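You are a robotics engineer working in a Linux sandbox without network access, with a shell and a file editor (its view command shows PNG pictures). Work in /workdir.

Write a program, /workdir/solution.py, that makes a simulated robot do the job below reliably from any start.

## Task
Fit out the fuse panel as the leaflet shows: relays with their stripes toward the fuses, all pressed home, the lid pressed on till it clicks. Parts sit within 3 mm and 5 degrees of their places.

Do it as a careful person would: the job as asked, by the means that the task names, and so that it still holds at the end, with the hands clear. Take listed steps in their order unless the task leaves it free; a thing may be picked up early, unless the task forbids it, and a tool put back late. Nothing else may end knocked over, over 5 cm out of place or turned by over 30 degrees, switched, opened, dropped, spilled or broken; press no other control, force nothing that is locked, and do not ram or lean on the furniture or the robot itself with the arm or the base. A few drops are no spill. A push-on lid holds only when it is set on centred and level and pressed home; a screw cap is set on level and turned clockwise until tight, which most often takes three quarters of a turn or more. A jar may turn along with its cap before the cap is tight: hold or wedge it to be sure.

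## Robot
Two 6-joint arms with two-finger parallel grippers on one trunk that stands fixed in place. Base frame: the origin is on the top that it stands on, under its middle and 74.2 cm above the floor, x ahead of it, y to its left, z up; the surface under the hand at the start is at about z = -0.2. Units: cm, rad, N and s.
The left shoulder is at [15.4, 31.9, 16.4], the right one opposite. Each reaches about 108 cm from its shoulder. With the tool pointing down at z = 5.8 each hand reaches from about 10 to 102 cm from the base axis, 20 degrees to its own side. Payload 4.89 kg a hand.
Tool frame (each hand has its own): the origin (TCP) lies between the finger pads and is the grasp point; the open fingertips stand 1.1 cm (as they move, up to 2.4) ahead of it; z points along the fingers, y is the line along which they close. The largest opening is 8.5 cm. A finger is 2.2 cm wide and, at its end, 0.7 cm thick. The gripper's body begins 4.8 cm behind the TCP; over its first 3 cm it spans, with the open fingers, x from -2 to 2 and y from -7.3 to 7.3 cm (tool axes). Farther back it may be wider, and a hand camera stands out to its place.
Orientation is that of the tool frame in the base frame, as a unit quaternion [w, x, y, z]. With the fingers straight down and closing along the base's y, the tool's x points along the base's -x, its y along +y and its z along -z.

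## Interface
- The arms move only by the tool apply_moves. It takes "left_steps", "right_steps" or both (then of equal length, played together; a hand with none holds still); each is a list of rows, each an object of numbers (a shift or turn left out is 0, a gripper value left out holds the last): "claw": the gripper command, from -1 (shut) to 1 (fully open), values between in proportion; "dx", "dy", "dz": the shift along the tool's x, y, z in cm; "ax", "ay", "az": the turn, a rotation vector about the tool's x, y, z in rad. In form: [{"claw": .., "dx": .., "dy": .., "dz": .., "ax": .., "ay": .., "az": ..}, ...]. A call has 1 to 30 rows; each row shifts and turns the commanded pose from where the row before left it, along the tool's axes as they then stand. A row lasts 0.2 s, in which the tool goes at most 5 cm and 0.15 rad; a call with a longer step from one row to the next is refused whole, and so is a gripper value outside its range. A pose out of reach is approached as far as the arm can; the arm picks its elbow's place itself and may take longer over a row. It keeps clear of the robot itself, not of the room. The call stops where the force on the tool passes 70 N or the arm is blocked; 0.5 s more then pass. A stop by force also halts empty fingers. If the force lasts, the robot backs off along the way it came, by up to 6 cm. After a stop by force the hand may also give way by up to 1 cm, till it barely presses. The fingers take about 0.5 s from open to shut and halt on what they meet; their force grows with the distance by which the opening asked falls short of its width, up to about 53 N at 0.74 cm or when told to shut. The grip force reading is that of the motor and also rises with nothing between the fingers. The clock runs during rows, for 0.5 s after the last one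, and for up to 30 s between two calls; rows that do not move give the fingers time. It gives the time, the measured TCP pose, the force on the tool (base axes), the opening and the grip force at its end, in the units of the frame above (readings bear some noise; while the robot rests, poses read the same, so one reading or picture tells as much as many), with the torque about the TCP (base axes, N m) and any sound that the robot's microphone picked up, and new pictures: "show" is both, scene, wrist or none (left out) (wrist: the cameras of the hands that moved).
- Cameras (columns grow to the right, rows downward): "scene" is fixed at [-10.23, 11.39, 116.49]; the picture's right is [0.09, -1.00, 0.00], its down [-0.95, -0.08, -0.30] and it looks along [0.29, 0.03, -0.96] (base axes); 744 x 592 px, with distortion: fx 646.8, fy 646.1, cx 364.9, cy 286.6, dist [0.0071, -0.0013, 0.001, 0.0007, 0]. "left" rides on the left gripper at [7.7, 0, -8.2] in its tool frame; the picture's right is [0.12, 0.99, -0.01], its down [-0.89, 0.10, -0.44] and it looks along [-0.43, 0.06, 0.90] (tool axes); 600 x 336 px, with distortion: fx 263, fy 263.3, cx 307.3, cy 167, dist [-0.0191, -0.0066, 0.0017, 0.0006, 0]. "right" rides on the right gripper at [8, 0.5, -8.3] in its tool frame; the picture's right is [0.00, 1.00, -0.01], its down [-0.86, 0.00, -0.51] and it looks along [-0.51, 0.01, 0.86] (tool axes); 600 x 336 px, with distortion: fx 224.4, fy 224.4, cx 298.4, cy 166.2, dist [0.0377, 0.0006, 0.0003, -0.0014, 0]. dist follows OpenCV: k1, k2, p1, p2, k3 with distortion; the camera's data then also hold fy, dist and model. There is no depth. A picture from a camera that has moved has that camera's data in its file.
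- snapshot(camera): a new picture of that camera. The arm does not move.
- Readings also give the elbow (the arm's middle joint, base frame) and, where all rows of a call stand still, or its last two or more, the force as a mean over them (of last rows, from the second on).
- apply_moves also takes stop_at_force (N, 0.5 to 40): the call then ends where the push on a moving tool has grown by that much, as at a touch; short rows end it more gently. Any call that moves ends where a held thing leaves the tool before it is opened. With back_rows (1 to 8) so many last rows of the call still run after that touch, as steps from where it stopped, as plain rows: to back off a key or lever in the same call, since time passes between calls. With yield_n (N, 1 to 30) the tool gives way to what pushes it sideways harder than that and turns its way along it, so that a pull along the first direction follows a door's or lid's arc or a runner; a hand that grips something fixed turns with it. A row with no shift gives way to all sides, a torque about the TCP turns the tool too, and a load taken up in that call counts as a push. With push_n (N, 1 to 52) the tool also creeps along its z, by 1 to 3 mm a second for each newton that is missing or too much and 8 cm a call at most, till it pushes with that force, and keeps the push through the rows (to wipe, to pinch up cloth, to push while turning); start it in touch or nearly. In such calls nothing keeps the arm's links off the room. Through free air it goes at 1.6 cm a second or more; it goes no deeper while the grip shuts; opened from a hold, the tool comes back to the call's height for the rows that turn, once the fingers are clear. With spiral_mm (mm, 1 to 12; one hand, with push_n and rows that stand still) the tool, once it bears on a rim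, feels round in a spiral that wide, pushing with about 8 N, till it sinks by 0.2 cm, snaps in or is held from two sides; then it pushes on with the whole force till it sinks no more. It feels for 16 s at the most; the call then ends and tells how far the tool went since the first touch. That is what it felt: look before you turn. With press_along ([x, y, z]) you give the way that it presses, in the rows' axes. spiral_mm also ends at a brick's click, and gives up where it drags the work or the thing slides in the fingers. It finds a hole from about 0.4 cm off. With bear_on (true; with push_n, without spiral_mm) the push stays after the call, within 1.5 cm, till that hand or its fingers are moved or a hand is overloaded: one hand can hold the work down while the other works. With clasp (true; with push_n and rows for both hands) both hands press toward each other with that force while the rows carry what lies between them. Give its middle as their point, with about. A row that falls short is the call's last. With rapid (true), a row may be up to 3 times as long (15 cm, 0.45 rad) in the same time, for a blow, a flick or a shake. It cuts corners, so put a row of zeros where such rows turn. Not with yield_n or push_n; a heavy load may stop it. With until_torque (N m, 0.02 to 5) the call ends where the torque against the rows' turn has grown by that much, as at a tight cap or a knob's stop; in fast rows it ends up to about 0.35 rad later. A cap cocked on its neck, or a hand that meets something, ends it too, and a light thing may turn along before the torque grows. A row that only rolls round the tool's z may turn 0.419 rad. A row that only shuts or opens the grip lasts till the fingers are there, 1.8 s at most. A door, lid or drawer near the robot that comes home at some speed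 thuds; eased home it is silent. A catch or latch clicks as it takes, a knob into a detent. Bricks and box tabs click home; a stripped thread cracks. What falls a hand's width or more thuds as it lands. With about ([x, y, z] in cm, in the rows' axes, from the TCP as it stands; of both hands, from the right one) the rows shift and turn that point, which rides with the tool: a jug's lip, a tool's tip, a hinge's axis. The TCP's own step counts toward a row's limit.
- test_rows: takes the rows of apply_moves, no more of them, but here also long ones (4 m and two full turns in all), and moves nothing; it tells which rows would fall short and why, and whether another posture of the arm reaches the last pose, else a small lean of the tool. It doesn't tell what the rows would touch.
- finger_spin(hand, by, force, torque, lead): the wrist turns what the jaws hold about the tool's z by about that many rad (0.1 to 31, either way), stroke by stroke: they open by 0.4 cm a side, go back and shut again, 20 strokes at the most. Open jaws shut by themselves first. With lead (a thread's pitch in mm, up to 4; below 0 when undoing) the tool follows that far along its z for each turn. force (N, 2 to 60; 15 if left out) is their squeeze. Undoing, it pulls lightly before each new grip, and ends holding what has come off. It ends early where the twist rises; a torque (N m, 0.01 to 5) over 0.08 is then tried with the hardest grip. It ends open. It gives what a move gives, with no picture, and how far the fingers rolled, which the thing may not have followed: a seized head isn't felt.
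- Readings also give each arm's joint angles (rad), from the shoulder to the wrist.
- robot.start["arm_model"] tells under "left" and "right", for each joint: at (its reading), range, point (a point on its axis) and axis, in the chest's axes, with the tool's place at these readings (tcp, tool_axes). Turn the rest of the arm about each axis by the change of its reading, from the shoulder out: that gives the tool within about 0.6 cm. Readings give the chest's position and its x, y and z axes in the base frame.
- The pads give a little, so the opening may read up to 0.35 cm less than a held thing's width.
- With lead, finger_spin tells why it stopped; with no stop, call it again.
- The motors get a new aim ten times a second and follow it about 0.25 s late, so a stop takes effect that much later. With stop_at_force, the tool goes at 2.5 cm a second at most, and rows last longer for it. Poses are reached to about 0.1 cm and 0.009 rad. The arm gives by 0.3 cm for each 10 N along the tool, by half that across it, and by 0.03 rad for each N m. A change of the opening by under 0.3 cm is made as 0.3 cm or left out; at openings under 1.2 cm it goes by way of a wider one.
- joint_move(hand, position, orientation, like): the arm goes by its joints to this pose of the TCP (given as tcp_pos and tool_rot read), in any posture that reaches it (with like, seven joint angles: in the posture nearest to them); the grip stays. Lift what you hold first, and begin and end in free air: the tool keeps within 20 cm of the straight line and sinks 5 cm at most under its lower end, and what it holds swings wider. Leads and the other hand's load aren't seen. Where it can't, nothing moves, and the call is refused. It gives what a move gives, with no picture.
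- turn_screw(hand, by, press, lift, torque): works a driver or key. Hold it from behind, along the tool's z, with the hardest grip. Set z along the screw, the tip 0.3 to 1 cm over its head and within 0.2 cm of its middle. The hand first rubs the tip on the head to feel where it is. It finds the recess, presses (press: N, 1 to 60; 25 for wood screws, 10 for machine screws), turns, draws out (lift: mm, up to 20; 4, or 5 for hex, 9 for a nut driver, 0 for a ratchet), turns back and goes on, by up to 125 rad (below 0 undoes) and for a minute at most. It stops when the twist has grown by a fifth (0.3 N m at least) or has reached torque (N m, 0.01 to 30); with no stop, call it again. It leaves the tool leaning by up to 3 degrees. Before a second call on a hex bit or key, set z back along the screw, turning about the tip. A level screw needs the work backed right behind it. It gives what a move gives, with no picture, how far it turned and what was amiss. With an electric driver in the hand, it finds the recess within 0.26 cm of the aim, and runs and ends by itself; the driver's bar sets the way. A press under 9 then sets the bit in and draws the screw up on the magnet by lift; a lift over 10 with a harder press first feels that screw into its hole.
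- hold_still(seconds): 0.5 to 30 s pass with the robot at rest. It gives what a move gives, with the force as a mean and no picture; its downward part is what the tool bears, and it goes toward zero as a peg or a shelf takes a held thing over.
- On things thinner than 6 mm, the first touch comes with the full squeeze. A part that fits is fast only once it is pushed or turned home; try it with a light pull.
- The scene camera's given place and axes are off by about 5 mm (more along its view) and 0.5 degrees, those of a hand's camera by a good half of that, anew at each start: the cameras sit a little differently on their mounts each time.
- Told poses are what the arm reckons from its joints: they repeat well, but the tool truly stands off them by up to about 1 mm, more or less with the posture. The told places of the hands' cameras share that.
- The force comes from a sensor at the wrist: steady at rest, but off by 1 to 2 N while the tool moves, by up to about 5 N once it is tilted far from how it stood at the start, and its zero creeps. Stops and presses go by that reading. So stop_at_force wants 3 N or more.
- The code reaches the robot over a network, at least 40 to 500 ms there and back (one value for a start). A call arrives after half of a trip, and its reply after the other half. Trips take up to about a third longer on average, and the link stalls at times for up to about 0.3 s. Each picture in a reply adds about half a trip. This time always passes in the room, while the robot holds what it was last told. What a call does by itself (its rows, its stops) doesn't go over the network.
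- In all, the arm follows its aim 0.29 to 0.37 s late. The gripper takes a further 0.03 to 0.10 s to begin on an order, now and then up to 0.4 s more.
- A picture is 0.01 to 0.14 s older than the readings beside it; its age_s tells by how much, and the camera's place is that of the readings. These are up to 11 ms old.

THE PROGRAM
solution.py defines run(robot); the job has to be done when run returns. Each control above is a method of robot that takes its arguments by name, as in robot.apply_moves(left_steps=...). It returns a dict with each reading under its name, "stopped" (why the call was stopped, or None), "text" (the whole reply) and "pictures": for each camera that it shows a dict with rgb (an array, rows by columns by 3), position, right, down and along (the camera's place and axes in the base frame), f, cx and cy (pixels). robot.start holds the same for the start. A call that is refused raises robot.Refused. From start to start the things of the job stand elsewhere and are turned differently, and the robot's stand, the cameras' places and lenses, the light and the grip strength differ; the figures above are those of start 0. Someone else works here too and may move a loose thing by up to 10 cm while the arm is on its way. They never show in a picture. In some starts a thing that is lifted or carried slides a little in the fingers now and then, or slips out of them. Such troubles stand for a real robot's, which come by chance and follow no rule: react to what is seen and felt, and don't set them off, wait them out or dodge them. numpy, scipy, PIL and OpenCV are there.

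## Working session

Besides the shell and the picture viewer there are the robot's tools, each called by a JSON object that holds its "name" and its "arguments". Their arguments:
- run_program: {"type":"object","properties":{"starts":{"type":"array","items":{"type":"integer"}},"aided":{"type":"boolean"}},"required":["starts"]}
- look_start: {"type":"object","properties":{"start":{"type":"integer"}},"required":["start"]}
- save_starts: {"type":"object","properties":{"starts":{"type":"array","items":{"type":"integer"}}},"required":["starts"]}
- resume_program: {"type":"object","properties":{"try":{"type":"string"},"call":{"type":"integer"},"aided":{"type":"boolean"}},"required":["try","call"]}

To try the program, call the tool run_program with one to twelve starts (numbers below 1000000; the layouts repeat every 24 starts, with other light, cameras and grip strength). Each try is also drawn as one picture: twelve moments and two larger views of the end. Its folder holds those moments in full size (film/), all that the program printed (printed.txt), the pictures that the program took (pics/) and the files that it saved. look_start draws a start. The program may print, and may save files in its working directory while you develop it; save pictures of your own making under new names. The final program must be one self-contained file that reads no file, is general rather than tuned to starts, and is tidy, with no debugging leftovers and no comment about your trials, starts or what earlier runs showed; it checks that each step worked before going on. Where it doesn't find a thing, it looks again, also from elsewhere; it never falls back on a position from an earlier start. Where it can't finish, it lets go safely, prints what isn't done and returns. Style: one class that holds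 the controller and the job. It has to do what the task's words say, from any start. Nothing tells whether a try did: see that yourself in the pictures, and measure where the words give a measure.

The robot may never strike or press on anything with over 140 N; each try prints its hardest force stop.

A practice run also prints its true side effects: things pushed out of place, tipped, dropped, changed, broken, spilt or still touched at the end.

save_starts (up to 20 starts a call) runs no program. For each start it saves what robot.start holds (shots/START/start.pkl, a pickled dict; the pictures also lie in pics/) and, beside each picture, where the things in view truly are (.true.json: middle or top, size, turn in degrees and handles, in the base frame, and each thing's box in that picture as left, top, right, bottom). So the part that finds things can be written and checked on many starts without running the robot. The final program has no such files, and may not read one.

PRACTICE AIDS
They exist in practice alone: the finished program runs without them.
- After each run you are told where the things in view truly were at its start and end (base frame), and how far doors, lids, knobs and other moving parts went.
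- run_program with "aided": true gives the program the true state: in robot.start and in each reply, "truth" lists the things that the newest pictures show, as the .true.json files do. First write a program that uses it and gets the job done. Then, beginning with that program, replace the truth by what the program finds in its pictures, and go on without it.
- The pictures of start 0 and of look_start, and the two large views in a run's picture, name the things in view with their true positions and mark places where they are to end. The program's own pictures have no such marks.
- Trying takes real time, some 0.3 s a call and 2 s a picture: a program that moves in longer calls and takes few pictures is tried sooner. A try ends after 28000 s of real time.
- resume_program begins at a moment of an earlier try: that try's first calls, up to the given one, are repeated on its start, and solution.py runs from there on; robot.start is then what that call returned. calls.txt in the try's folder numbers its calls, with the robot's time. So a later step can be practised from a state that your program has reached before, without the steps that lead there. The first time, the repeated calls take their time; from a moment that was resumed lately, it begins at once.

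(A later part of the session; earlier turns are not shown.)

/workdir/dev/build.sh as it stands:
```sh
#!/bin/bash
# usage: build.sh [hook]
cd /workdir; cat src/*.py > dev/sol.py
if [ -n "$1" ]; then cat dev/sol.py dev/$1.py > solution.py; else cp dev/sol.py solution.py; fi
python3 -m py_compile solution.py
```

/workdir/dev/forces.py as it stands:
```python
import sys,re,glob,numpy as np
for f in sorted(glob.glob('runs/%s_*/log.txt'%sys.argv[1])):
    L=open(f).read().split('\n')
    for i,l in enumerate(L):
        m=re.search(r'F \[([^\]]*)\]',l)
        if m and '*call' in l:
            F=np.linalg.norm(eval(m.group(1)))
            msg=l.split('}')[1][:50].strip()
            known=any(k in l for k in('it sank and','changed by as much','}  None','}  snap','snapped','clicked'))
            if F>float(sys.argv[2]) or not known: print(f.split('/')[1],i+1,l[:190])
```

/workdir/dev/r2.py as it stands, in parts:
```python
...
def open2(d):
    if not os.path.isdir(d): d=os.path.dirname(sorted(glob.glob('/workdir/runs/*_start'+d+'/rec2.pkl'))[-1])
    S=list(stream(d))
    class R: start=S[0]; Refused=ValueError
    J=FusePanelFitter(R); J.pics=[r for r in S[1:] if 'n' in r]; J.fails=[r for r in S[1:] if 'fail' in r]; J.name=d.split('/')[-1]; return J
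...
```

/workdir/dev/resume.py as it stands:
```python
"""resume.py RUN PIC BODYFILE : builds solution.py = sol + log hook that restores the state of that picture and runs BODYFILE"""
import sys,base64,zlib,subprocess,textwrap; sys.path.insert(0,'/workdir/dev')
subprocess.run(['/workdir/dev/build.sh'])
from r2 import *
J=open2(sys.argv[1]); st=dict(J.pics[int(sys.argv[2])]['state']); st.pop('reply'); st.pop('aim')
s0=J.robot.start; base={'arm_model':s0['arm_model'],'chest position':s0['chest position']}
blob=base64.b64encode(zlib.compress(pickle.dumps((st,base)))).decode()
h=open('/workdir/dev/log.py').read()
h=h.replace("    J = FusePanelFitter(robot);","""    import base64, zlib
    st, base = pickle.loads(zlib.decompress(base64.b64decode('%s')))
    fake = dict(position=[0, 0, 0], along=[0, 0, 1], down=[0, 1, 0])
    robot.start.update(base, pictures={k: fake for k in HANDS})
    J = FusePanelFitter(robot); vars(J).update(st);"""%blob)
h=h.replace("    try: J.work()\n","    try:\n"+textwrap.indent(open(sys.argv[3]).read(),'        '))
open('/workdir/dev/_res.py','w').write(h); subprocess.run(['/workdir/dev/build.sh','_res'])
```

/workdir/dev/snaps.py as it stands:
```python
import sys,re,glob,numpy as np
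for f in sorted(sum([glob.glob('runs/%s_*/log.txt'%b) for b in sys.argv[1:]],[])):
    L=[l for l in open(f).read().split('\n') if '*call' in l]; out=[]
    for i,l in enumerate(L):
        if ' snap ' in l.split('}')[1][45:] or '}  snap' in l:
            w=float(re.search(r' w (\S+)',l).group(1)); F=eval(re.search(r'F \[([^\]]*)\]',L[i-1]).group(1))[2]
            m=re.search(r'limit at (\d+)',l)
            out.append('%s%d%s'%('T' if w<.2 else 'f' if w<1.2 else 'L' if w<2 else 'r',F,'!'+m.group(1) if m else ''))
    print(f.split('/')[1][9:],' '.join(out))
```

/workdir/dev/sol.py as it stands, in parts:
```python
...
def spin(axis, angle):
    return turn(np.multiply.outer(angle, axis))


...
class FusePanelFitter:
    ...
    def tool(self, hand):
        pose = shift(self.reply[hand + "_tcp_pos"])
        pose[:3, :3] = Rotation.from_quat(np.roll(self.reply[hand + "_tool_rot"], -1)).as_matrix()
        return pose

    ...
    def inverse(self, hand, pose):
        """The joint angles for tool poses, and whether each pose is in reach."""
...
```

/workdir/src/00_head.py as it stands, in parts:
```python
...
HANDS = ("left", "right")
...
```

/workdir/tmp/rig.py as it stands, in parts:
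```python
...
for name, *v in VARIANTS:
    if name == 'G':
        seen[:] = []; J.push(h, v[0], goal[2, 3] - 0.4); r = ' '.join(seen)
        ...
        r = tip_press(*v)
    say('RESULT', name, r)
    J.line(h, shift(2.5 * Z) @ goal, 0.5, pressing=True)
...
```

```bash
cd /workdir && cut -c1-200 runs/033_start118/log.txt
```

```text
 677    0 [[-0.13  0.99  0.1  21.35]
 [ 0.99  0.13  0.02 -4.56]
 [ 0.    0.1  -0.99  2.  ]
 [ 0.    0.    0.    1.  ]] -0.7378735191166319 [array([[-0.13,  0.  , -0.99, 23.24],
       [ 0.99,  0.  , -0.13, -4.11],
       [ 0.  , -1.  , -0.  , -0.31],
       [ 0.  ,  0.  ,  0.  ,  1.  ]])]
 678    0 w 4.6 4.65 [-0.1, -0.1, 0.1] 0.2 [21.35 -4.56  1.99]
 680    1 w 4.25 4.23 [-0.3, -0.2, 0.2] 0.0 [21.35 -4.56  1.99]
 681    1 w 3.9000000000000004 3.93 [-0.2, -0.1, 0.0] 0.1 [21.35 -4.56  1.99]
 682    2 w 3.5500000000000007 3.51 [-0.1, -0.3, 0.4] 0.0 [21.35 -4.56  1.99]
 684    3 w 3.200000000000001 3.27 [-0.4, -0.2, 0.1] 2.8 [21.35 -4.56  1.99]
 685    4 w 2.8500000000000014 3.27 [-0.4, 0.0, 0.7] 36.0 [21.35 -4.56  2.01]
 685    5 *call 7 right {} the force on the tool passed its limit at 75 N (the readings None [21.46, -4.49, 2.2] F [-0.6, 0.0, -0.4] w 2.52 []
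 686    5 w 2.5000000000000018 2.52 [-0.6, 0.0, -0.4] 0.1 [21.46 -4.49  2.2 ]
 688    7 w 2.150000000000002 2.19 [-0.4, -0.3, 0.9] 0.3 [21.44 -4.49  2.22]
 689    7 w 1.8000000000000025 2.07 [-0.1, -0.5, 0.1] 21.2 [21.44 -4.5   2.22]
 690    8 w 1.4500000000000028 2.07 [0.0, -0.4, 0.1] 57.6 [21.44 -4.5   2.22]
 692   10 w 1.1000000000000032 2.07 [-0.1, -0.3, 0.1] 77.0 [21.44 -4.5   2.22]
 692   10 END
```

```bash
cd /workdir && dev/build.sh log
```

```text
(no output)
```

{"name": "run_program", "arguments": {"starts": [112,114,109,54,136,160,120,122,124,127,129,131]}}

```text
start 112: the program ran to its end; ended at 1582 s after 772 calls; force stops 5, the hardest at 77 N; side effects: none; picture: runs/034_start112/film.png
truly, at the start (base frame, cm): blade fuse middle [35.6, 14.2, 0.3], turned 175.0 degrees; blade fuse middle [37.3, 34.4, 0.3], turned -33.0 degrees; blade fuse middle [19.0, 22.0, 0.3], turned -59.0 degrees; blade fuse middle [41.7, 39.9, 0.3], turned -149.0 degrees; blade fuse middle [5.1, 24.8, 0.3], turned -40.0 degrees; blade fuse middle [9.5, 18.3, 0.3], turned -41.0 degrees; blade fuse middle [32.3, 25.2, 0.3], turned 36.0 degrees; blade fuse middle [32.4, 6.4, 0.3], turned -131.0 degrees; blade fuse middle [46.6, 33.6, 0.3], turned 46.0 degrees; cube relay middle [21.2, -9.6, 1.2], turned -121.0 degrees; cube relay middle [27.1, -14.9, 1.2], turned 89.0 degrees; cube relay middle [31.1, -0.9, 1.2], turned 120.0 degrees; cube relay middle [15.2, -8.7, 1.2], turned -164.0 degrees; panel lid middle [30.1, -33.8, 3.1], turned -83.0 degrees; fuse panel leaflet middle [54.9, 0.0, 14.1], turned -102.0 degrees
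truly, at the end (base frame, cm): blade fuse middle [15.1, 6.3, 4.2], turned 79.0 degrees; blade fuse middle [18.2, 2.0, 4.2], turned 79.0 degrees; blade fuse middle [16.5, 13.4, 4.2], turned 79.0 degrees; blade fuse middle [19.6, 9.2, 4.1], turned -101.0 degrees; blade fuse middle [13.7, -0.9, 4.2], turned 79.0 degrees; blade fuse middle [17.5, -1.6, 4.2], turned 79.0 degrees; blade fuse middle [15.8, 9.8, 4.2], turned 79.0 degrees; blade fuse middle [18.9, 5.6, 4.2], turned 79.0 degrees; blade fuse middle [20.3, 12.7, 4.2], turned -101.0 degrees; blade fuse middle [14.4, 2.7, 4.2], turned 79.0 degrees; cube relay middle [24.5, 11.9, 4.5], turned -101.0 degrees; cube relay middle [22.5, 1.1, 4.5], turned -101.0 degrees; cube relay middle [23.9, 8.3, 4.5], turned -101.0 degrees; cube relay middle [21.9, -2.5, 4.5], turned -101.0 degrees; cube relay middle [23.3, 4.7, 4.5], turned -101.0 degrees; panel lid middle [19.3, 5.5, 5.7], turned 79.0 degrees
fit_seat[(2, 3)]: the jaws did not close on the fuse
The panel is fitted out and its lid is on.
sim 1582 real 1421 pics 179

start 114: the program ran to its end; ended at 1698 s after 801 calls; force stops 0; side effects: none; picture: runs/034_start114/film.png
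truly, at the start (base frame, cm): blade fuse middle [18.1, 27.9, 0.3], turned 15.0 degrees; blade fuse middle [51.6, 4.5, 0.3], turned -148.0 degrees; blade fuse middle [19.5, 2.1, 0.3], turned 82.0 degrees; blade fuse middle [43.6, 16.4, 0.3], turned 54.0 degrees; blade fuse middle [49.1, 51.4, 0.3], turned -36.0 degrees; blade fuse middle [49.7, 21.8, 0.3], turned -62.0 degrees; blade fuse middle [20.3, 15.9, 0.3], turned -56.0 degrees; blade fuse middle [48.3, 30.8, 0.3], turned 109.0 degrees; blade fuse middle [28.2, 35.9, 0.3], turned 138.0 degrees; blade fuse middle [29.7, 21.4, 0.3], turned 72.0 degrees; cube relay middle [39.9, -29.6, 1.1], turned 56.0 degrees; cube relay middle [33.1, -10.7, 1.1], turned 53.0 degrees; cube relay middle [41.3, -21.4, 1.1], turned -92.0 degrees; cube relay middle [5.5, -23.4, 1.1], turned 131.0 degrees; cube relay middle [31.8, -19.7, 1.1], turned -9.0 degrees; panel lid middle [44.5, -7.9, 3.0], turned -101.0 degrees
truly, at the end (base frame, cm): blade fuse middle [29.4, 2.3, 4.0], turned 80.0 degrees; blade fuse middle [26.4, 6.4, 4.0], turned -100.0 degrees; blade fuse middle [30.7, 9.2, 4.0], turned 80.0 degrees; blade fuse middle [27.7, 13.4, 4.1], turned 80.0 degrees; blade fuse middle [25.1, -0.5, 4.0], turned 80.0 degrees; blade fuse middle [28.8, -1.2, 4.0], turned 80.0 degrees; blade fuse middle [27.0, 9.9, 4.0], turned 80.0 degrees; blade fuse middle [30.1, 5.8, 4.0], turned 80.0 degrees; blade fuse middle [25.8, 3.0, 4.0], turned 80.0 degrees; blade fuse middle [31.3, 12.8, 4.0], turned -100.0 degrees; cube relay middle [35.6, 11.9, 4.3], turned -100.0 degrees; cube relay middle [33.6, 1.5, 4.3], turned -100.0 degrees; cube relay middle [34.9, 8.5, 4.3], turned -100.0 degrees; cube relay middle [34.3, 5.0, 4.3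], turned -101.0 degrees; cube relay middle [33.0, -2.0, 4.3], turned -101.0 degrees; panel lid middle [30.4, 5.7, 5.5], turned -101.0 degrees
fit_seat[(0, 0)]: the jaws did not close on the relay
fit_seat[(0, 4)]: the relay does not sit right in the fingers
fit_seat[(1, 3)]: the hands find no place to meet
The panel is fitted out and its lid is on.
sim 1698 real 1476 pics 170

start 109: the program ran to its end; ended at 1462 s after 769 calls; force stops 0; side effects: none; picture: runs/034_start109/film.png
truly, at the start (base frame, cm): blade fuse middle [19.6, 43.1, 0.4], turned 48.0 degrees; blade fuse middle [48.7, 11.2, 0.4], turned -37.0 degrees; blade fuse middle [57.4, 32.5, 0.4], turned -51.0 degrees; blade fuse middle [51.9, 49.3, 0.4], turned -53.0 degrees; blade fuse middle [32.0, 19.2, 1.0], turned -171.0 degrees; blade fuse middle [26.3, 28.0, 0.4], turned -33.0 degrees; blade fuse middle [38.4, 48.9, 0.4], turned -96.0 degrees; blade fuse middle [43.7, 28.1, 0.4], turned 33.0 degrees; blade fuse middle [38.7, 20.5, 0.4], turned 65.0 degrees; cube relay middle [11.0, 3.5, 1.3], turned -113.0 degrees; cube relay middle [31.4, -38.0, 1.3], turned -91.0 degrees; cube relay middle [45.2, -1.3, 1.3], turned 118.0 degrees; cube relay middle [22.6, -13.8, 1.3], turned -120.0 degrees; cube relay middle [40.4, 6.3, 1.3], turned 132.0 degrees; panel lid middle [37.3, -19.7, 3.2], turned 94.0 degrees; fuse panel leaflet middle [61.2, -12.4, 14.3], turned -101.0 degrees
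truly, at the end (base frame, cm): blade fuse middle [24.7, 8.5, 4.2], turned 77.0 degrees; blade fuse middle [27.5, 4.2, 4.2], turned -103.0 degrees; blade fuse middle [26.3, 15.4, 4.1], turned 77.0 degrees; blade fuse middle [29.1, 11.1, 4.1], turned -103.0 degrees; blade fuse middle [23.1, 1.6, 4.2], turned -103.0 degrees; blade fuse middle [25.5, 12.0, 4.2], turned 77.0 degrees; blade fuse middle [26.8, 0.8, 4.2], turned 77.0 degrees; blade fuse middle [28.3, 7.7, 4.2], turned -103.0 degrees; blade fuse middle [23.9, 5.0, 4.2], turned 77.0 degrees; blade fuse middle [29.9, 14.6, 4.2], turned 77.0 degrees; cube relay middle [31.7, 3.3, 4.5], turned -104.0 degrees; cube relay middle [34.0, 13.6, 4.5], turned -103.0 degrees; cube relay middle [33.3, 10.2, 4.5], turned -103.0 degrees; cube relay middle [32.5, 6.7, 4.5], turned -103.0 degrees; cube relay middle [30.9, -0.2, 4.5], turned -103.0 degrees; panel lid middle [28.7, 7.6, 5.6], turned 77.0 degrees
The panel is fitted out and its lid is on.
sim 1461 real 1264 pics 158

start 54: the program ran to its end; ended at 1525 s after 772 calls; force stops 8, the hardest at 89 N; side effects: none; picture: runs/034_start54/film.png
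truly, at the start (base frame, cm): blade fuse middle [45.9, 3.5, -0.4], turned 125.0 degrees; blade fuse middle [41.6, 29.2, -0.4], turned 9.0 degrees; blade fuse middle [29.5, 15.7, -0.4], turned -9.0 degrees; blade fuse middle [37.2, 26.1, -0.4], turned -167.0 degrees; blade fuse middle [44.6, 11.6, -0.4], turned -176.0 degrees; blade fuse middle [20.3, 15.6, -0.4], turned -152.0 degrees; blade fuse middle [39.6, 18.4, -0.4], turned 38.0 degrees; cube relay middle [16.6, 1.4, 0.5], turned 172.0 degrees; cube relay middle [46.5, -9.0, 0.5], turned -34.0 degrees; cube relay middle [37.9, -11.5, 0.5], turned -36.0 degrees; cube relay middle [35.3, -18.7, 0.5], turned 110.0 degrees; panel lid middle [55.9, -26.5, 2.4], turned -157.0 degrees; fuse panel leaflet middle [60.2, 7.3, 12.2], turned -86.0 degrees; fuse holder middle [25.4, 33.5, 0.1], turned -94.0 degrees; relay holder middle [29.1, -28.6, 0.1], turned -85.0 degrees
truly, at the end (base frame, cm): blade fuse middle [30.3, -3.1, 3.5], turned -85.0 degrees; blade fuse middle [26.1, 0.2, 3.5], turned -85.0 degrees; blade fuse middle [29.6, 4.2, 3.5], turned 95.0 degrees; blade fuse middle [26.8, -7.2, 3.5], turned 95.0 degrees; blade fuse middle [25.4, 7.6, 3.5], turned -85.0 degrees; blade fuse middle [30.6, -6.8, 3.5], turned 95.0 degrees; blade fuse middle [25.7, 3.9, 3.5], turned 95.0 degrees; blade fuse middle [30.0, 0.6, 3.5], turned 95.0 degrees; blade fuse middle [26.4, -3.5, 3.5], turned 95.0 degrees; blade fuse middle [29.3, 7.9, 3.5], turned 95.0 degrees; cube relay middle [34.8, -2.8, 3.8], turned -85.0 degrees; cube relay middle [33.8, 8.3, 3.8], turned -84.0 degrees; cube relay middle [34.1, 4.6, 3.8], turned -85.0 degrees; cube relay middle [34.4, 0.9, 3.9], turned -85.0 degrees; cube relay middle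 [35.1, -6.4, 3.8], turned -85.0 degrees; panel lid middle [30.3, 0.6, 5.0], turned -85.0 degrees
The panel is fitted out and its lid is on.
sim 1524 real 1278 pics 155

start 136: the program ran to its end; ended at 1465 s after 725 calls; force stops 1, the hardest at 89 N; side effects: none; picture: runs/034_start136/film.png
truly, at the start (base frame, cm): blade fuse middle [35.6, 14.2, 0.3], turned 175.0 degrees; blade fuse middle [37.3, 34.4, 0.3], turned -33.0 degrees; blade fuse middle [19.0, 22.0, 0.3], turned -59.0 degrees; blade fuse middle [41.7, 39.9, 0.3], turned -149.0 degrees; blade fuse middle [5.1, 24.8, 0.3], turned -40.0 degrees; blade fuse middle [9.5, 18.3, 0.3], turned -41.0 degrees; blade fuse middle [32.3, 25.2, 0.3], turned 36.0 degrees; blade fuse middle [32.4, 6.4, 0.3], turned -131.0 degrees; blade fuse middle [46.6, 33.6, 0.3], turned 46.0 degrees; cube relay middle [21.2, -9.6, 1.2], turned -121.0 degrees; cube relay middle [27.1, -14.9, 1.2], turned 89.0 degrees; cube relay middle [31.1, -0.9, 1.2], turned 120.0 degrees; cube relay middle [15.2, -8.7, 1.2], turned -164.0 degrees; panel lid middle [30.1, -33.8, 3.1], turned -83.0 degrees; fuse panel leaflet middle [54.9, 0.0, 14.1], turned -102.0 degrees
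truly, at the end (base frame, cm): blade fuse middle [18.2, 1.9, 4.2], turned 79.0 degrees; blade fuse middle [15.1, 6.3, 4.2], turned 79.0 degrees; blade fuse middle [16.5, 13.5, 4.2], turned -101.0 degrees; blade fuse middle [19.6, 9.2, 4.2], turned -101.0 degrees; blade fuse middle [13.7, -0.9, 4.2], turned 79.0 degrees; blade fuse middle [17.5, -1.6, 4.2], turned 79.0 degrees; blade fuse middle [15.8, 9.8, 4.2], turned 79.0 degrees; blade fuse middle [18.9, 5.6, 4.2], turned 79.0 degrees; blade fuse middle [20.3, 12.8, 4.2], turned -101.0 degrees; blade fuse middle [14.4, 2.7, 4.2], turned 79.0 degrees; cube relay middle [24.6, 11.8, 4.5], turned -101.0 degrees; cube relay middle [22.5, 1.2, 4.5], turned -101.0 degrees; cube relay middle [23.9, 8.3, 4.5], turned -101.0 degrees; cube relay middle [23.1, 4.7, 4.6], turned -101.0 degrees; cube relay middle [21.8, -2.4, 4.5], turned -101.0 degrees; panel lid middle [19.3, 5.5, 5.7], turned -101.0 degrees
The panel is fitted out and its lid is on.
sim 1465 real 1337 pics 163

start 160: the program ran to its end; ended at 1475 s after 673 calls; force stops 0; side effects: none; picture: runs/034_start160/film.png
truly, at the start (base frame, cm): blade fuse middle [35.6, 14.2, 0.3], turned 175.0 degrees; blade fuse middle [37.3, 34.4, 0.3], turned -33.0 degrees; blade fuse middle [19.0, 22.0, 0.3], turned -59.0 degrees; blade fuse middle [41.7, 39.9, 0.3], turned -149.0 degrees; blade fuse middle [5.1, 24.8, 0.3], turned -40.0 degrees; blade fuse middle [9.5, 18.3, 0.3], turned -41.0 degrees; blade fuse middle [32.3, 25.2, 0.3], turned 36.0 degrees; blade fuse middle [32.4, 6.4, 0.3], turned -131.0 degrees; blade fuse middle [46.6, 33.6, 0.3], turned 46.0 degrees; cube relay middle [21.2, -9.6, 1.2], turned -121.0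 degrees; cube relay middle [27.1, -14.9, 1.2], turned 89.0 degrees; cube relay middle [31.1, -0.9, 1.2], turned 120.0 degrees; cube relay middle [15.2, -8.7, 1.2], turned -164.0 degrees; panel lid middle [30.1, -33.8, 3.1], turned -83.0 degrees; fuse panel leaflet middle [54.9, 0.0, 14.1], turned -102.0 degrees; fuse holder middle [26.1, 33.2, 0.8], turned -101.0 degrees
truly, at the end (base frame, cm): blade fuse middle [18.2, 1.9, 4.2], turned -101.0 degrees; blade fuse middle [15.1, 6.3, 4.2], turned 79.0 degrees; blade fuse middle [16.5, 13.5, 4.2], turned 79.0 degrees; blade fuse middle [19.6, 9.1, 4.2], turned -101.0 degrees; blade fuse middle [13.7, -0.9, 4.2], turned 79.0 degrees; blade fuse middle [15.8, 9.9, 4.2], turned 79.0 degrees; blade fuse middle [17.5, -1.6, 4.2], turned -101.0 degrees; blade fuse middle [18.9, 5.6, 4.2], turned 79.0 degrees; blade fuse middle [20.3, 12.7, 4.2], turned 79.0 degrees; blade fuse middle [14.4, 2.7, 4.1], turned -101.0 degrees; cube relay middle [22.5, 1.1, 4.5], turned -101.0 degrees; cube relay middle [24.6, 11.8, 4.5], turned -101.0 degrees; cube relay middle [23.9, 8.3, 4.4], turned -101.0 degrees; cube relay middle [23.2, 4.7, 4.5], turned -101.0 degrees; cube relay middle [21.8, -2.4, 4.5], turned -101.0 degrees; panel lid middle [19.3, 5.5, 5.7], turned -101.0 degrees
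fit_seat[(0, 1)]: the relay is no longer where it was
The panel is fitted out and its lid is on.
sim 1475 real 1324 pics 171

start 120: the program ran to its end; ended at 1430 s after 743 calls; force stops 4, the hardest at 70 N; side effects: none; picture: runs/034_start120/film.png
truly, at the start (base frame, cm): blade fuse middle [43.0, 6.1, 0.3], turned -10.0 degrees; blade fuse middle [49.4, 29.4, 0.3], turned 141.0 degrees; blade fuse middle [10.2, 24.3, 0.3], turned 152.0 degrees; blade fuse middle [36.9, 51.4, 0.3], turned 166.0 degrees; blade fuse middle [37.2, 24.2, 2.2], turned 13.0 degrees; blade fuse middle [26.1, 20.8, 0.3], turned -10.0 degrees; blade fuse middle [43.6, 16.3, 0.3], turned 116.0 degrees; blade fuse middle [53.6, 42.6, 0.3], turned 92.0 degrees; blade fuse middle [19.5, 27.6, 0.3], turned 22.0 degrees; cube relay middle [8.8, -25.6, 1.2], turned 131.0 degrees; cube relay middle [18.1, -8.0, 1.2], turned 77.0 degrees; cube relay middle [45.4, -1.4, 1.2], turned -173.0 degrees; cube relay middle [35.5, -7.9, 1.2], turned -29.0 degrees; cube relay middle [23.6, -34.3, 1.2], turned 140.0 degrees; panel lid middle [35.5, -22.6, 3.2], turned 70.0 degrees; fuse panel leaflet middle [62.6, 11.2, 13.8], turned -97.0 degrees
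truly, at the end (base frame, cm): blade fuse middle [27.9, 4.1, 4.3], turned -99.0 degrees; blade fuse middle [24.5, 8.5, 4.3], turned -99.0 degrees; blade fuse middle [25.7, 16.0, 4.3], turned -99.0 degrees; blade fuse middle [29.0, 11.6, 4.3], turned 81.0 degrees; blade fuse middle [23.3, 1.0, 4.3], turned 81.0 degrees; blade fuse middle [27.3, 0.4, 4.3], turned 81.0 degrees; blade fuse middle [25.1, 12.3, 4.3], turned -99.0 degrees; blade fuse middle [28.4, 7.8, 4.4], turned -99.0 degrees; blade fuse middle [29.6, 15.4, 4.3], turned 81.0 degrees; blade fuse middle [23.9, 4.8, 4.3], turned 81.0 degrees; cube relay middle [34.2, 14.6, 4.6], turned -99.0 degrees; cube relay middle [32.3, 3.4, 4.7], turned -99.0 degrees; cube relay middle [33.5, 10.9, 4.6], turned -99.0 degrees; cube relay middle [31.8, -0.4, 4.7], turned -99.0 degrees; cube relay middle [33.0, 7.1, 4.7], turned -99.0 degrees; panel lid middle [28.8, 7.8, 5.8], turned 81.0 degrees
fit_seat[(0, 0)]: the jaws did not close on the relay
The panel is fitted out and its lid is on.
sim 1429 real 1274 pics 153

start 122: the program ran to its end; ended at 1587 s after 777 calls; force stops 0; side effects: none; picture: runs/034_start122/film.png
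truly, at the start (base frame, cm): blade fuse middle [39.0, 3.2, -0.4], turned -59.0 degrees; blade fuse middle [42.8, 13.7, -0.4], turned 32.0 degrees; blade fuse middle [45.7, -1.2, -0.4], turned -39.0 degrees; blade fuse middle [14.4, 12.7, -0.4], turned 59.0 degrees; blade fuse middle [46.0, 24.8, -0.4], turned 163.0 degrees; blade fuse middle [17.5, 18.9, -0.4], turned 70.0 degrees; blade fuse middle [19.4, 33.2, -0.4], turned -61.0 degrees; blade fuse middle [41.8, 31.4, -0.4], turned -74.0 degrees; blade fuse middle [41.0, 21.2, -0.4], turned 176.0 degrees; blade fuse middle [11.5, -5.7, -0.4], turned 24.0 degrees; cube relay middle [13.7, -19.1, 0.6], turned -112.0 degrees; cube relay middle [21.6, -11.6, 0.6], turned 6.0 degrees; cube relay middle [12.8, -26.0, 0.6], turned -143.0 degrees; cube relay middle [31.3, -8.7, 0.6], turned 36.0 degrees; cube relay middle [29.5, -26.7, 0.6], turned -80.0 degrees; panel lid middle [45.4, -20.9, 2.5], turned -96.0 degrees
truly, at the end (base frame, cm): blade fuse middle [22.8, 4.9, 3.5], turned 89.0 degrees; blade fuse middle [26.5, 1.2, 3.6], turned -91.0 degrees; blade fuse middle [22.9, 12.2, 3.5], turned -91.0 degrees; blade fuse middle [26.7, 8.5, 3.5], turned 89.0 degrees; blade fuse middle [22.6, -2.4, 3.5], turned -91.0 degrees; blade fuse middle [26.4, -2.6, 3.5], turned 89.0 degrees; blade fuse middle [22.8, 8.5, 3.5], turned 89.0 degrees; blade fuse middle [26.6, 4.8, 3.5], turned 89.0 degrees; blade fuse middle [26.8, 12.1, 3.5], turned -91.0 degrees; blade fuse middle [22.7, 1.2, 3.5], turned 89.0 degrees; cube relay middle [30.9, 1.0, 3.8], turned -92.0 degrees; cube relay middle [31.2, 12.1, 3.9], turned -91.0 degrees; cube relay middle [31.1, 8.3, 3.8], turned -91.0 degrees; cube relay middle [31.1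, 4.7, 3.9], turned -92.0 degrees; cube relay middle [30.9, -2.6, 3.8], turned -91.0 degrees; panel lid middle [27.0, 4.8, 5.0], turned -91.0 degrees
fit_seat[(1, 2)]: the jaws did not close on the fuse
fit_seat[(2, 3)]: the hands find no place to meet
The panel is fitted out and its lid is on.
sim 1586 real 1347 pics 164

start 124: the program ran to its end; ended at 1326 s after 627 calls; force stops 0; side effects: none; picture: runs/034_start124/film.png
truly, at the start (base frame, cm): blade fuse middle [6.1, 16.9, -0.1], turned 159.0 degrees; blade fuse middle [15.9, 14.3, -0.1], turned 8.0 degrees; blade fuse middle [46.1, 20.1, -0.1], turned 84.0 degrees; blade fuse middle [38.3, -18.3, -0.1], turned 149.0 degrees; blade fuse middle [34.3, 38.2, -0.1], turned 108.0 degrees; blade fuse middle [41.6, 13.9, -0.1], turned 151.0 degrees; blade fuse middle [11.8, -8.7, -0.1], turned 98.0 degrees; blade fuse middle [40.9, 0.5, -0.1], turned 173.0 degrees; blade fuse middle [47.8, 0.6, -0.1], turned 10.0 degrees; blade fuse middle [12.2, 21.2, -0.1], turned 99.0 degrees; cube relay middle [36.9, -39.6, 0.8], turned -103.0 degrees; cube relay middle [25.2, -18.3, 0.8], turned -73.0 degrees; cube relay middle [49.9, -22.5, 0.8], turned 130.0 degrees; cube relay middle [42.4, -8.5, 0.8], turned -40.0 degrees; panel lid middle [52.7, -41.6, 2.7], turned 40.0 degrees; fuse panel leaflet middle [64.2, 12.0, 12.8], turned -80.0 degrees
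truly, at the end (base frame, cm): blade fuse middle [24.6, -5.6, 3.7], turned 99.0 degrees; blade fuse middle [28.9, -8.5, 3.8], turned 99.0 degrees; blade fuse middle [23.5, 1.5, 3.7], turned 99.0 degrees; blade fuse middle [25.7, -12.7, 3.7], turned 99.0 degrees; blade fuse middle [27.8, -1.4, 3.7], turned 99.0 degrees; blade fuse middle [29.4, -12.1, 3.7], turned 99.0 degrees; blade fuse middle [24.1, -2.0, 3.7], turned 99.0 degrees; blade fuse middle [28.3, -5.0, 3.7], turned 99.0 degrees; blade fuse middle [27.3, 2.1, 3.7], turned 99.0 degrees; blade fuse middle [25.1, -9.1, 3.8], turned 99.0 degrees; cube relay middle [33.2, -7.9, 4.0], turned -81.0 degrees; cube relay middle [31.6, 2.7, 4.1], turned -81.0 degrees; cube relay middle [32.1, -0.7, 4.1], turned -81.0 degrees; cube relay middle [32.7, -4.4, 4.0], turned -82.0 degrees; cube relay middle [33.7, -11.5, 4.0], turned -81.0 degrees; panel lid middle [28.7, -4.9, 5.2], turned 99.0 degrees
The panel is fitted out and its lid is on.
sim 1325 real 1122 pics 154

start 127: the program ran to its end; ended at 1429 s after 694 calls; force stops 0; side effects: none; picture: runs/034_start127/film.png
truly, at the start (base frame, cm): 
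truly, at the end (base frame, cm): blade fuse middle [19.6, 0.8, 4.2], turned 84.0 degrees; blade fuse middle [23.0, -3.2, 4.2], turned -96.0 degrees; blade fuse middle [18.8, -6.3, 4.1], turned 84.0 degrees; blade fuse middle [23.7, 4.0, 4.2], turned 84.0 degrees; blade fuse middle [20.3, 7.9, 4.1], turned 84.0 degrees; blade fuse middle [22.6, -6.7, 4.2], turned 84.0 degrees; blade fuse middle [19.9, 4.4, 4.2], turned 84.0 degrees; blade fuse middle [23.3, 0.4, 4.2], turned 84.0 degrees; blade fuse middle [24.0, 7.5, 4.2], turned 84.0 degrees; blade fuse middle [19.2, -2.8, 4.2], turned 84.0 degrees; cube relay middle [27.2, -3.6, 4.5], turned -96.0 degrees; cube relay middle [28.3, 7.0, 4.5], turned -96.0 degrees; cube relay middle [28.0, 3.6, 4.5], turned -96.0 degrees; cube relay middle [26.9, -7.2, 4.4], turned -96.0 degrees; cube relay middle [27.6, 0.0, 4.5], turned -96.0 degrees; panel lid middle [23.7, 0.3, 5.6], turned 84.0 degrees
The panel is fitted out and its lid is on.
sim 1428 real 1247 pics 154

start 129: the program ran to its end; ended at 1508 s after 726 calls; force stops 0; side effects: none; picture: runs/034_start129/film.png
truly, at the start (base frame, cm): blade fuse middle [12.1, 21.5, 0.4], turned -41.0 degrees; blade fuse middle [44.7, 20.9, 0.4], turned -76.0 degrees; blade fuse middle [37.0, 12.6, 0.4], turned -50.0 degrees; blade fuse middle [20.4, 32.0, 0.4], turned 108.0 degrees; blade fuse middle [54.6, 24.0, 0.4], turned 84.0 degrees; blade fuse middle [33.0, 45.7, 0.4], turned -22.0 degrees; blade fuse middle [43.4, 7.4, 0.4], turned -21.0 degrees; blade fuse middle [52.0, 15.4, 0.4], turned 19.0 degrees; blade fuse middle [52.0, 29.6, 0.4], turned 10.0 degrees; blade fuse middle [15.8, 3.3, 0.4], turned -142.0 degrees; cube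 relay middle [5.3, -24.2, 1.3], turned 103.0 degrees; cube relay middle [51.5, -5.6, 1.3], turned -132.0 degrees; cube relay middle [35.9, -46.3, 1.3], turned 111.0 degrees; cube relay middle [48.1, 0.0, 1.3], turned -12.0 degrees; cube relay middle [13.8, -14.2, 1.3], turned -171.0 degrees; panel lid middle [45.5, -28.0, 3.1], turned 169.0 degrees
truly, at the end (base frame, cm): blade fuse middle [30.8, -3.1, 4.2], turned -93.0 degrees; blade fuse middle [27.3, 0.6, 4.2], turned -93.0 degrees; blade fuse middle [31.2, 3.9, 4.2], turned 87.0 degrees; blade fuse middle [26.9, -6.4, 4.2], turned 87.0 degrees; blade fuse middle [27.7, 7.7, 4.1], turned 87.0 degrees; blade fuse middle [30.6, -6.7, 4.2], turned -93.0 degrees; blade fuse middle [27.5, 4.1, 4.2], turned 87.0 degrees; blade fuse middle [31.0, 0.4, 4.1], turned -93.0 degrees; blade fuse middle [27.1, -2.9, 4.1], turned -93.0 degrees; blade fuse middle [31.4, 7.5, 4.1], turned 87.0 degrees; cube relay middle [35.7, 7.2, 4.5], turned -93.0 degrees; cube relay middle [35.1, -3.3, 4.4], turned -93.0 degrees; cube relay middle [35.5, 3.7, 4.4], turned -93.0 degrees; cube relay middle [34.9, -6.9, 4.4], turned -93.0 degrees; cube relay middle [35.3, 0.3, 4.4], turned -93.0 degrees; panel lid middle [31.4, 0.4, 5.6], turned -93.0 degrees
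The panel is fitted out and its lid is on.
sim 1507 real 1263 pics 152

start 131: the program ran to its end; ended at 1472 s after 718 calls; force stops 0; side effects: none; picture: runs/034_start131/film.png
truly, at the start (base frame, cm): blade fuse middle [49.7, 31.8, 0.3], turned -44.0 degrees; blade fuse middle [47.6, 41.6, 0.3], turned 15.0 degrees; blade fuse middle [42.2, 27.4, 0.3], turned 158.0 degrees; blade fuse middle [51.5, 14.2, 0.3], turned -112.0 degrees; blade fuse middle [42.2, -3.1, 0.3], turned -149.0 degrees; blade fuse middle [28.3, 23.1, 0.3], turned -151.0 degrees; blade fuse middle [42.1, 9.1, 0.3], turned 174.0 degrees; blade fuse middle [17.2, 30.7, 0.3], turned 28.0 degrees; blade fuse middle [52.1, 20.7, 0.3], turned -105.0 degrees; blade fuse middle [25.1, 30.0, 0.3], turned -23.0 degrees; cube relay middle [14.9, -16.1, 1.2], turned -115.0 degrees; cube relay middle [18.8, -2.8, 1.2], turned 91.0 degrees; cube relay middle [8.0, -25.1, 1.2], turned 106.0 degrees; cube relay middle [19.3, 7.5, 1.2], turned -40.0 degrees; cube relay middle [25.0, -38.4, 1.2], turned 144.0 degrees; panel lid middle [44.6, -24.2, 3.1], turned 152.0 degrees
truly, at the end (base frame, cm): blade fuse middle [27.0, 8.5, 4.1], turned -95.0 degrees; blade fuse middle [30.4, 4.7, 4.1], turned 85.0 degrees; blade fuse middle [26.4, 1.5, 4.1], turned 85.0 degrees; blade fuse middle [27.5, 15.5, 4.1], turned -95.0 degrees; blade fuse middle [31.0, 11.7, 4.1], turned -95.0 degrees; blade fuse middle [30.1, 1.1, 4.1], turned -95.0 degrees; blade fuse middle [27.3, 12.1, 4.1], turned -95.0 degrees; blade fuse middle [30.7, 8.2, 4.1], turned 85.0 degrees; blade fuse middle [26.7, 5.0, 4.2], turned -95.0 degrees; blade fuse middle [31.3, 15.3, 4.1], turned 85.0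 degrees; cube relay middle [34.7, 4.3, 4.4], turned -95.0 degrees; cube relay middle [35.5, 14.9, 4.4], turned -95.0 degrees; cube relay middle [35.3, 11.4, 4.4], turned -95.0 degrees; cube relay middle [34.4, 0.8, 4.4], turned -95.0 degrees; cube relay middle [34.9, 7.9, 4.4], turned -94.0 degrees; panel lid middle [31.1, 8.2, 5.6], turned 85.0 degrees
fit_seat[(1, 2)]: the hands find no place to meet
The panel is fitted out and its lid is on.
sim 1472 real 1274 pics 164
```

```bash
cd /workdir; python dev/snaps.py 034; python dev/forces.py 034 60 | grep -v snap | cut -c1-200; cat dev/colours.py; python dev/colours.py 034 | cut -c1-250
```

```text
109 r23 r25 r22 r27 r21 L19 f42 f29 f33 f34 f41 f28 f26 f44 f34 L31
112 r39 r26 r23 r19 r28 f28!77 f21 f32!70 f33 f31!70 f25!70 f23 f21 f20 f23!70 L19
114 L31 r35 r38 T37 r35 f20 f21 f19 f22 f17 f12 f21 f18 f22 f23 L43
120 r22 r24 r39 r27 r45 f31!70 f32 f32 f32 f43 f38 f35 f30!70 f30!70 f41!70 L37
122 r20 r33 r27 r18 L21 f42 f36 f37 f26 f26 f26 L35 f29 f25 f25 L28
124 r0 r18 r15 r17 r0 f19 f17 f18 f12 f11 f0 f11 f19 f0 f17 L0
127 r18 r17 r0 r0 r18 f27 f23 f27 f25 f28 L21 f35 f22 f26 f28 L42
129 r30 r34 r33 r33 r34 f22 f21 f22 f22 f21 f21 f21 f32 f23 f22 L31
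131 r23 r22 r23 r22 r22 f27 L26 f35 f24 f24 f20 f23 f23 f24 f27 L27
136 r32 r24 r21 r22 r34 f27 f22 f23 f21 f34!89 f21 f25 f25 f34 f23 L41
160 r17 r20 r11 r21 r0 f15 f0 f15 f0 f1 f18 f12 f0 f15 f12 L16
54 r35 r33 r35!70 r26 r31 f33!70 f32!70 f36!89 f36!70 f34!70 f34!70 f38!77 f27 f36 f37 L7
034_start114 117  532  498    *call 274 left {} the held thing left the tool; the commanded pose is now the  None [33.62, 1.36, 8.43] F [-0.3, 0.5, -1.0] w 1.27 []
import sys; sys.path.insert(0,'/workdir/dev')
from r2 import *
f=lambda c:'%4d'%np.degrees(c.hue) if c.saturation>.25 else '%4.1f'%c.light
for d in sorted(sum([glob.glob('/workdir/runs/%s_*'%a) for a in sys.argv[1:]],[])):
    for r in stream(d): last=r
    st=last['state']; S=sorted(st['seated'],key=lambda s:(s[0]>0,st['plan'][s].hue if st['plan'][s].saturation>.25 else 9+st['plan'][s].light))
    print(d[-7:],' '.join(f(st['plan'][s]) for s in S)); print('       ',' '.join(f(st['seated'][s].colour) for s in S))
tart109  -98  0.2  0.2  0.5  0.5 -142 -140   -3   14   14   44   44  127  128  128
        -105  0.1  0.1  0.4  0.5 -132 -132    8   20   18   52   50  144  145  142
tart112  -99  0.2  0.2  0.5  0.5 -142 -142   -4   14   14   43   43  124  125  125
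        -105  0.4  0.4  0.6  0.8 -136 -137    0   18   15   49   49  136  133  138
tart114  -92  0.2  0.3  0.5  0.6 -138 -137    8   25   27   50   50  136  136  137
        -105  0.2  0.1  0.7  0.5 -131 -134    4   24   23   52   52  139  146  139
tart120  -97  0.2  0.2  0.5  0.6 -139 -139    2   20   20   47   47  131  132  132
        -104  0.3  0.5  0.8  0.8 -132 -132    6   18   17   50   51  140  141  141
tart122  -92  0.2  0.2  0.5  0.6 -138 -136    6   21   22   48   49  135  135  135
        -102  0.2  0.2  0.6  0.6 -134 -131    9   22   24   52   50  148  139  148
tart124  -99  0.2  0.2  0.5  0.5 -141 -140   -2   14   15   44   44  128  129  129
        -108  0.3  0.4  0.6  0.7 -141 -140  -10    6    5   42   42  128  126  127
tart127  -94  0.2  0.3  0.5  0.6 -138 -137    4   22   23   47   48  133  133  134
        -102  0.2  0.4  0.7  0.8 -138 -139   -9   11   12   44   46  128  129  128
tart129  -97  0.2  0.2  0.5  0.6 -139 -138    3   17   18   46   46  129  130  132
        -100  0.4  0.4  0.7  0.8 -133 -132    6   22   22   52   52  144  144  145
tart131  -89  0.2  0.3  0.5  0.6 -136 -135   13   27   27   51   51  139  139  141
        -104  0.3  0.4  0.7  0.7 -134 -134    3   23   24   53   53  138  135  137
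tart136  -95  0.2  0.2  0.5  0.5 -136 -136    6   24   24   49   50  136  137  137
        -102  0.3  0.2  0.4  0.7 -131 -131    7   23   24   51   52  146  150  145
tart160  -90  0.2  0.3  0.6  0.6 -137 -135   11   28   28   51   51  137  139  140
         -97  0.3  0.3  0.6  0.8 -131 -130   10   27   26   56   55  148  146  146
start54  -98  0.2  0.2  0.5  0.6 -141 -141    0   19   19   45   46  128  129  131
        -104  0.2  0.2  0.5  0.5 -141 -141   -5   13   14   42   44  125  126  126
```

```bash
cd /workdir && grep -n 'plug_in\|limit at' runs/034_start54/log.txt | cut -c1-120 | grep -B1 'at 89'; python - <<'E'
import sys; sys.path.insert(0,'dev')
from r2 import *
J=open2('runs/034_start54'); print([(r['n'],r['call']) for r in J.pics if 'plug_in' in r['tag']])
E
sed -n 100,150p runs/034_start114/log.txt | sed 's/the force on the tool//; s/changed by as much as was asked; the c//; s/{.*}//' | cut -c11-170; grep -n ' w 0\.[01]' runs/034_start114/log.txt | cut -c1-170
```

```text
161: 758  658  plug_in left (1, 2) call 383 pic 88
172: 791  687    *call 401 left {} the force on the tool passed its limit at 89 N (the readings snap [29.94, 0.72, 6.09]
[(31, 76), (39, 121), (47, 171), (55, 216), (63, 251), (72, 295), (80, 343), (88, 386), (96, 430), (104, 479), (113, 524), (124, 591), (132, 633), (140, 674), (148, 725)]
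   *call 250 left   None [33.37, 1.43, 7.67] F [-4.9, 2.7, 26.1] w 2.6 []
   *call 251 left   None [33.36, 1.42, 7.62] F [-5.8, 4.0, 32.6] w 2.6 []
   *call 252 left   None [33.35, 1.41, 7.61] F [-4.1, 4.8, 32.8] w 2.6 []
   *call 253 left   None [33.35, 1.43, 7.6] F [-5.5, 2.4, 35.2] w 2.6 []
   is_held_in left -> True
   *call 258 left   None [33.35, 1.43, 7.67] F [-3.1, 2.5, 12.0] w 2.6 []
   *call 259 left   None [33.35, 1.42, 7.67] F [-5.7, 4.6, 24.7] w 2.6 []
   *call 260 left   None [33.35, 1.43, 7.62] F [-5.9, 4.1, 33.1] w 2.6 []
   *call 261 left   None [33.31, 1.38, 7.46] F [-5.4, 1.7, 40.0] w 2.6 []
   *call 262 left   None [33.34, 1.36, 7.08] F [-5.0, -1.1, 40.9] w 2.6 []
   *call 263 left   None [33.34, 1.39, 6.64] F [-0.8, -1.7, 41.5] w 2.6 []
  feel_in left [33.6   1.49  5.89] 1.09 -> True
   *call 268 left    None [33.65, 1.46, 9.06] F [-0.3, 0.8, -0.5] w 1.16 []
   *call 270 left   None [33.75, 1.53, 8.94] F [0.9, 5.4, 19.4] w 1.23 []
   *call 271 left   None [33.74, 1.51, 8.92] F [1.4, 8.4, 28.6] w 1.23 []
   *call 272 left   None [33.72, 1.53, 8.82] F [2.3, 9.7, 37.8] w 1.23 []
   *call 273 left   snap [33.67, 1.33, 8.4] F [3.9, 4.3, 36.3] w 0.16 []
   *call 274 left  the held thing left the tool; the commanded pose is now the  None [33.62, 1.36, 8.43] F [-0.3, 0.5, -1.0] w 1.27 []
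  press_on left [33.6   1.49  5.89] 1.09 -> True
fit_seat (0, 4) call 275 pic 59
 note_parts pics[59, 60] [ 31.31 -19.62   1.14] 8 -> [relay[ 31.3 -19.6   1.1] q0.72 L0.21]
 plan_grasp relay[ 31.3 -19.6   1.1] q0.72 L0.21 -> left c0.5 o4.4
 pick_up relay[ 31.3 -19.6   1.1] q0.72 L0.21 left c0.5 o4.4 call 279 pic 61
 hand_over left call 284 pic 62
  plan_meeting left -> c3.4 [ 45. -31.  15.]
  measure_grip left pics[62, 63] [-0.03 -0.   -0.3 ] [-0.   0.1  0. ]
  plan_meeting left -> c-8.2 [ 45. -32.  16.]
  measure_grip right pics[64, 65] [ 1.74 -0.    0.47] [-0.  -0.5  0. ]
 plug_in right (0, 4) call 300 pic 66
  measure_grip right pics[66] [ 0. -0. -0.] [-0.  0.  0.]
  !! plug_in the relay does not sit right in the fingers call 303 pic 67
set_down right call 303 pic 67
fit_seat (0, 4) call 307 pic 67
 note_parts pics[67, 68] [ 35.19 -24.51   2.08] 8 -> [relay[ 35.1 -24.6   2.1] q0.72 L0.13]
 plan_grasp relay[ 35.1 -24.6   2.1] q0.72 L0.13 -> right c0.4 o4.4
 pick_up relay[ 35.1 -24.6   2.1] q0.72 L0.13 right c0.4 o4.4 call 311 pic 69
 plug_in right (0, 4) call 317 pic 70
  measure_grip right pics[70] [-0.27 -0.    0.29] [-0.    0.07 -0.  ]
  measure_grip right pics[71, 72] [-0. -0. -0.] [-0. -0. -0.]
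   *call 331 right  it sank and bears again, or is held from two sides; the comm None [32.92, -2.08, 7.19] F [-0.3, -0.2, 2.9] w 2.6 [[-0.12, -0.13, -0.31]]
   *call 332 right   None [32.95, -2.08, 7.17] F [-2.0, -2.0, 12.9] w 2.6 []
   *call 333 right   None [32.93, -2.11, 6.95] F [-1.5, -2.2, 18.9] w 2.6 []
   *call 334 right   None [32.94, -2.08, 6.89] F [-2.7, -3.7, 27.9] w 2.6 []
   *call 335 right   None [32.93, -2.09, 6.84] F [-1.8, -3.5, 32.9] w 2.6 []
   *call 336 right   None [32.91, -2.09, 6.83] F [-1.6, -3.7, 33.8] w 2.6 []
   is_held_in right -> True
   *call 341 right   None [32.9, -2.1, 6.87] F [-2.1, -2.5, 14.2] w 2.6 []
   *call 342 right   None [32.9, -2.09, 6.86] F [-4.1, -4.5, 24.6] w 2.6 []
   *call 343 right   None [32.91, -2.1, 6.78] F [-3.9, -4.9, 35.3] w 2.6 []
   *call 344 right   snap [32.96, -2.05, 6.3] F [0.0, -1.2, 32.0] w 2.6 []
  feel_in right [33.05 -1.93  5.95] 1.09 -> True
116: 530  496    *call 273 left {}  snap [33.67, 1.33, 8.4] F [3.9, 4.3, 36.3] w 0.16 []
```

```bash
cd /workdir && cat > tmp/body.py <<'E'
SEAT = (1, 2)
p0 = J.push
J.push = lambda h, f, l: None if f == 58 else p0(h, 24 if f == 36 else f, l)
J.is_held_in = lambda h: True
VARIANTS = [('G', 57), ('H', 57)] * 30
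E
sed "s/    if name == 'G':/    if name in 'GH':\n        if name == 'H': J.jaws(h, part.width - 0.5)/; s/    say('RESULT', name, r)/    say('RESULT', name, r, J.reply[h + '_finger_force']); J.jaws(h, 0)/" tmp/rig.py >> tmp/body.py; python dev/resume.py runs/034_start54 88 tmp/body.py
```

```text
(no output)
```

{"name": "resume_program", "arguments": {"try": "034_start54", "call": 386}}

```text
start 54: the program ran to its end; ended at 2388 s after 858 calls; force stops 34, the hardest at 126 N; side effects: fp fuse2 is still touched; picture: runs/035_start54/film.png
truly, at the start (base frame, cm): blade fuse middle [45.9, 3.5, -0.4], turned 125.0 degrees; blade fuse middle [41.6, 29.2, -0.4], turned 9.0 degrees; blade fuse middle [29.5, 15.7, -0.4], turned -9.0 degrees; blade fuse middle [37.2, 26.1, -0.4], turned -167.0 degrees; blade fuse middle [44.6, 11.6, -0.4], turned -176.0 degrees; blade fuse middle [20.3, 15.6, -0.4], turned -152.0 degrees; blade fuse middle [39.6, 18.4, -0.4], turned 38.0 degrees; cube relay middle [16.6, 1.4, 0.5], turned 172.0 degrees; cube relay middle [46.5, -9.0, 0.5], turned -34.0 degrees; cube relay middle [37.9, -11.5, 0.5], turned -36.0 degrees; cube relay middle [35.3, -18.7, 0.5], turned 110.0 degrees; panel lid middle [55.9, -26.5, 2.4], turned -157.0 degrees; fuse panel leaflet middle [60.2, 7.3, 12.2], turned -86.0 degrees; fuse holder middle [25.4, 33.5, 0.1], turned -94.0 degrees; relay holder middle [29.1, -28.6, 0.1], turned -85.0 degrees
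truly, at the end (base frame, cm): blade fuse middle [45.9, 3.5, -0.4], turned 125.0 degrees; blade fuse middle [41.6, 29.2, -0.4], turned 9.0 degrees; blade fuse middle [29.6, 4.2, 3.5], turned 95.0 degrees; blade fuse middle [29.5, 15.7, -0.4], turned -9.0 degrees; blade fuse middle [37.2, 26.1, -0.4], turned -167.0 degrees; blade fuse middle [44.6, 11.6, -0.4], turned -176.0 degrees; blade fuse middle [34.7, 13.3, -0.4], turned 122.0 degrees; blade fuse middle [29.9, 0.6, 4.0], turned 95.0 degrees; blade fuse middle [20.3, 15.6, -0.4], turned -152.0 degrees; blade fuse middle [29.3, 7.9, 3.5], turned 95.0 degrees; cube relay middle [34.8, -2.8, 3.8], turned -85.0 degrees; cube relay middle [33.8, 8.3, 3.8], turned -84.0 degrees; cube relay middle [34.1, 4.6, 3.8], turned -85.0 degrees; cube relay middle [34.4, 0.9, 3.9], turned -85.0 degrees; cube relay middle [35.1, -6.4, 3.8], turned -85.0 degrees; panel lid middle [55.9, -26.5, 2.4], turned -157.0 degrees
sim 2388 real 1181 pics 0
```

```bash
cd /workdir && for v in G H; do echo $v $(grep -c "RESULT $v" runs/035_start54/log.txt) $(grep "RESULT $v" runs/035_start54/log.txt | grep -c '\*') $(grep "RESULT $v" runs/035_start54/log.txt | grep -o '![0-9]*'); grep "RESULT $v" runs/035_start54/log.txt | head -4; done; grep Error runs/035_start54/log.txt
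```

```text
G 30 30 !70 !74 !84 !70 !82 !70 !81 !74 !70 !70 !89 !76 !70 !70 !70 !84 !92 !77 !95 !74 !90 !111
 792   18 RESULT G 16/6.59 25/6.55 36/6.50 2/6.09!70* 1/6.09 62.9
 849   60 RESULT G 14/6.59 25/6.59 35/6.50 1/6.04!74* 0/6.04 62.8
 904  101 RESULT G 14/6.55 26/6.52 35/6.47 35/6.01* 4/6.01 62.4
 955  138 RESULT G 14/6.52 26/6.50 36/6.44 2/5.98!84* 0/5.98 62.5
H 30 30 !70 !70 !70 !71 !126 !72 !100 !97 !79
 823   41 RESULT H 9/6.62 19/6.61 28/6.54 38/6.47 38/6.11* -2/6.11 33.5
 877   82 RESULT H 15/6.57 26/6.53 35/6.47 35/6.01* 5/6.01 33.6
 929  119 RESULT H 14/6.58 24/6.57 33/6.47 34/6.00* 3/5.99 32.7
 981  157 RESULT H 15/6.52 26/6.49 34/6.44 34/5.95* 4/5.95 32.8
```

```bash
cd /workdir && grep 'RESULT' runs/035_start54/log.txt | grep '!1\|!9'; cat > tmp/body.py <<'E'
SEAT = (1, 2)
p0 = J.push
J.push = lambda h, f, l: None if f == 58 else p0(h, 24 if f == 36 else f, l)
J.is_held_in = lambda h: True
J.aim = {h: J.tool(h) for h in HANDS}
q = min((-1.57, 1.57), key=lambda a: abs(J.inverse('left', J.aim['left'] @ spin(Z, a))[0][5]))
VARIANTS = [('A', 1.2, (0, 0, q), (0, 0, 0), ''), ('B', 0.6, (0, 0, q), (0, 0, 0), '')] * 22
E
cat tmp/rig.py >> tmp/body.py; python dev/resume.py runs/034_start54 88 tmp/body.py
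```

```text
1807  746 RESULT H 14/5.98 25/5.97 35/5.86 1/5.42!126* 0/5.42 33.0
1835  768 RESULT G 13/5.94 25/5.91 35/5.84 1/5.46!92* 0/5.46 62.8
2011  897 RESULT G 14/5.93 26/5.91 35/5.80 1/5.46!95* 1/5.46 62.4
2094  958 RESULT H 14/5.94 27/5.93 36/5.82 1/5.42!100* 0/5.42 33.0
2150 1000 RESULT H 14/5.90 25/5.88 35/5.79 1/5.41!97* 0/5.41 32.9
2176 1020 RESULT G 14/5.94 26/5.89 36/5.83 1/5.40!90* 0/5.40 63.1
2339 1144 RESULT G 13/5.93 24/5.88 35/5.82 1/5.44!111* 0/5.44 62.8
```

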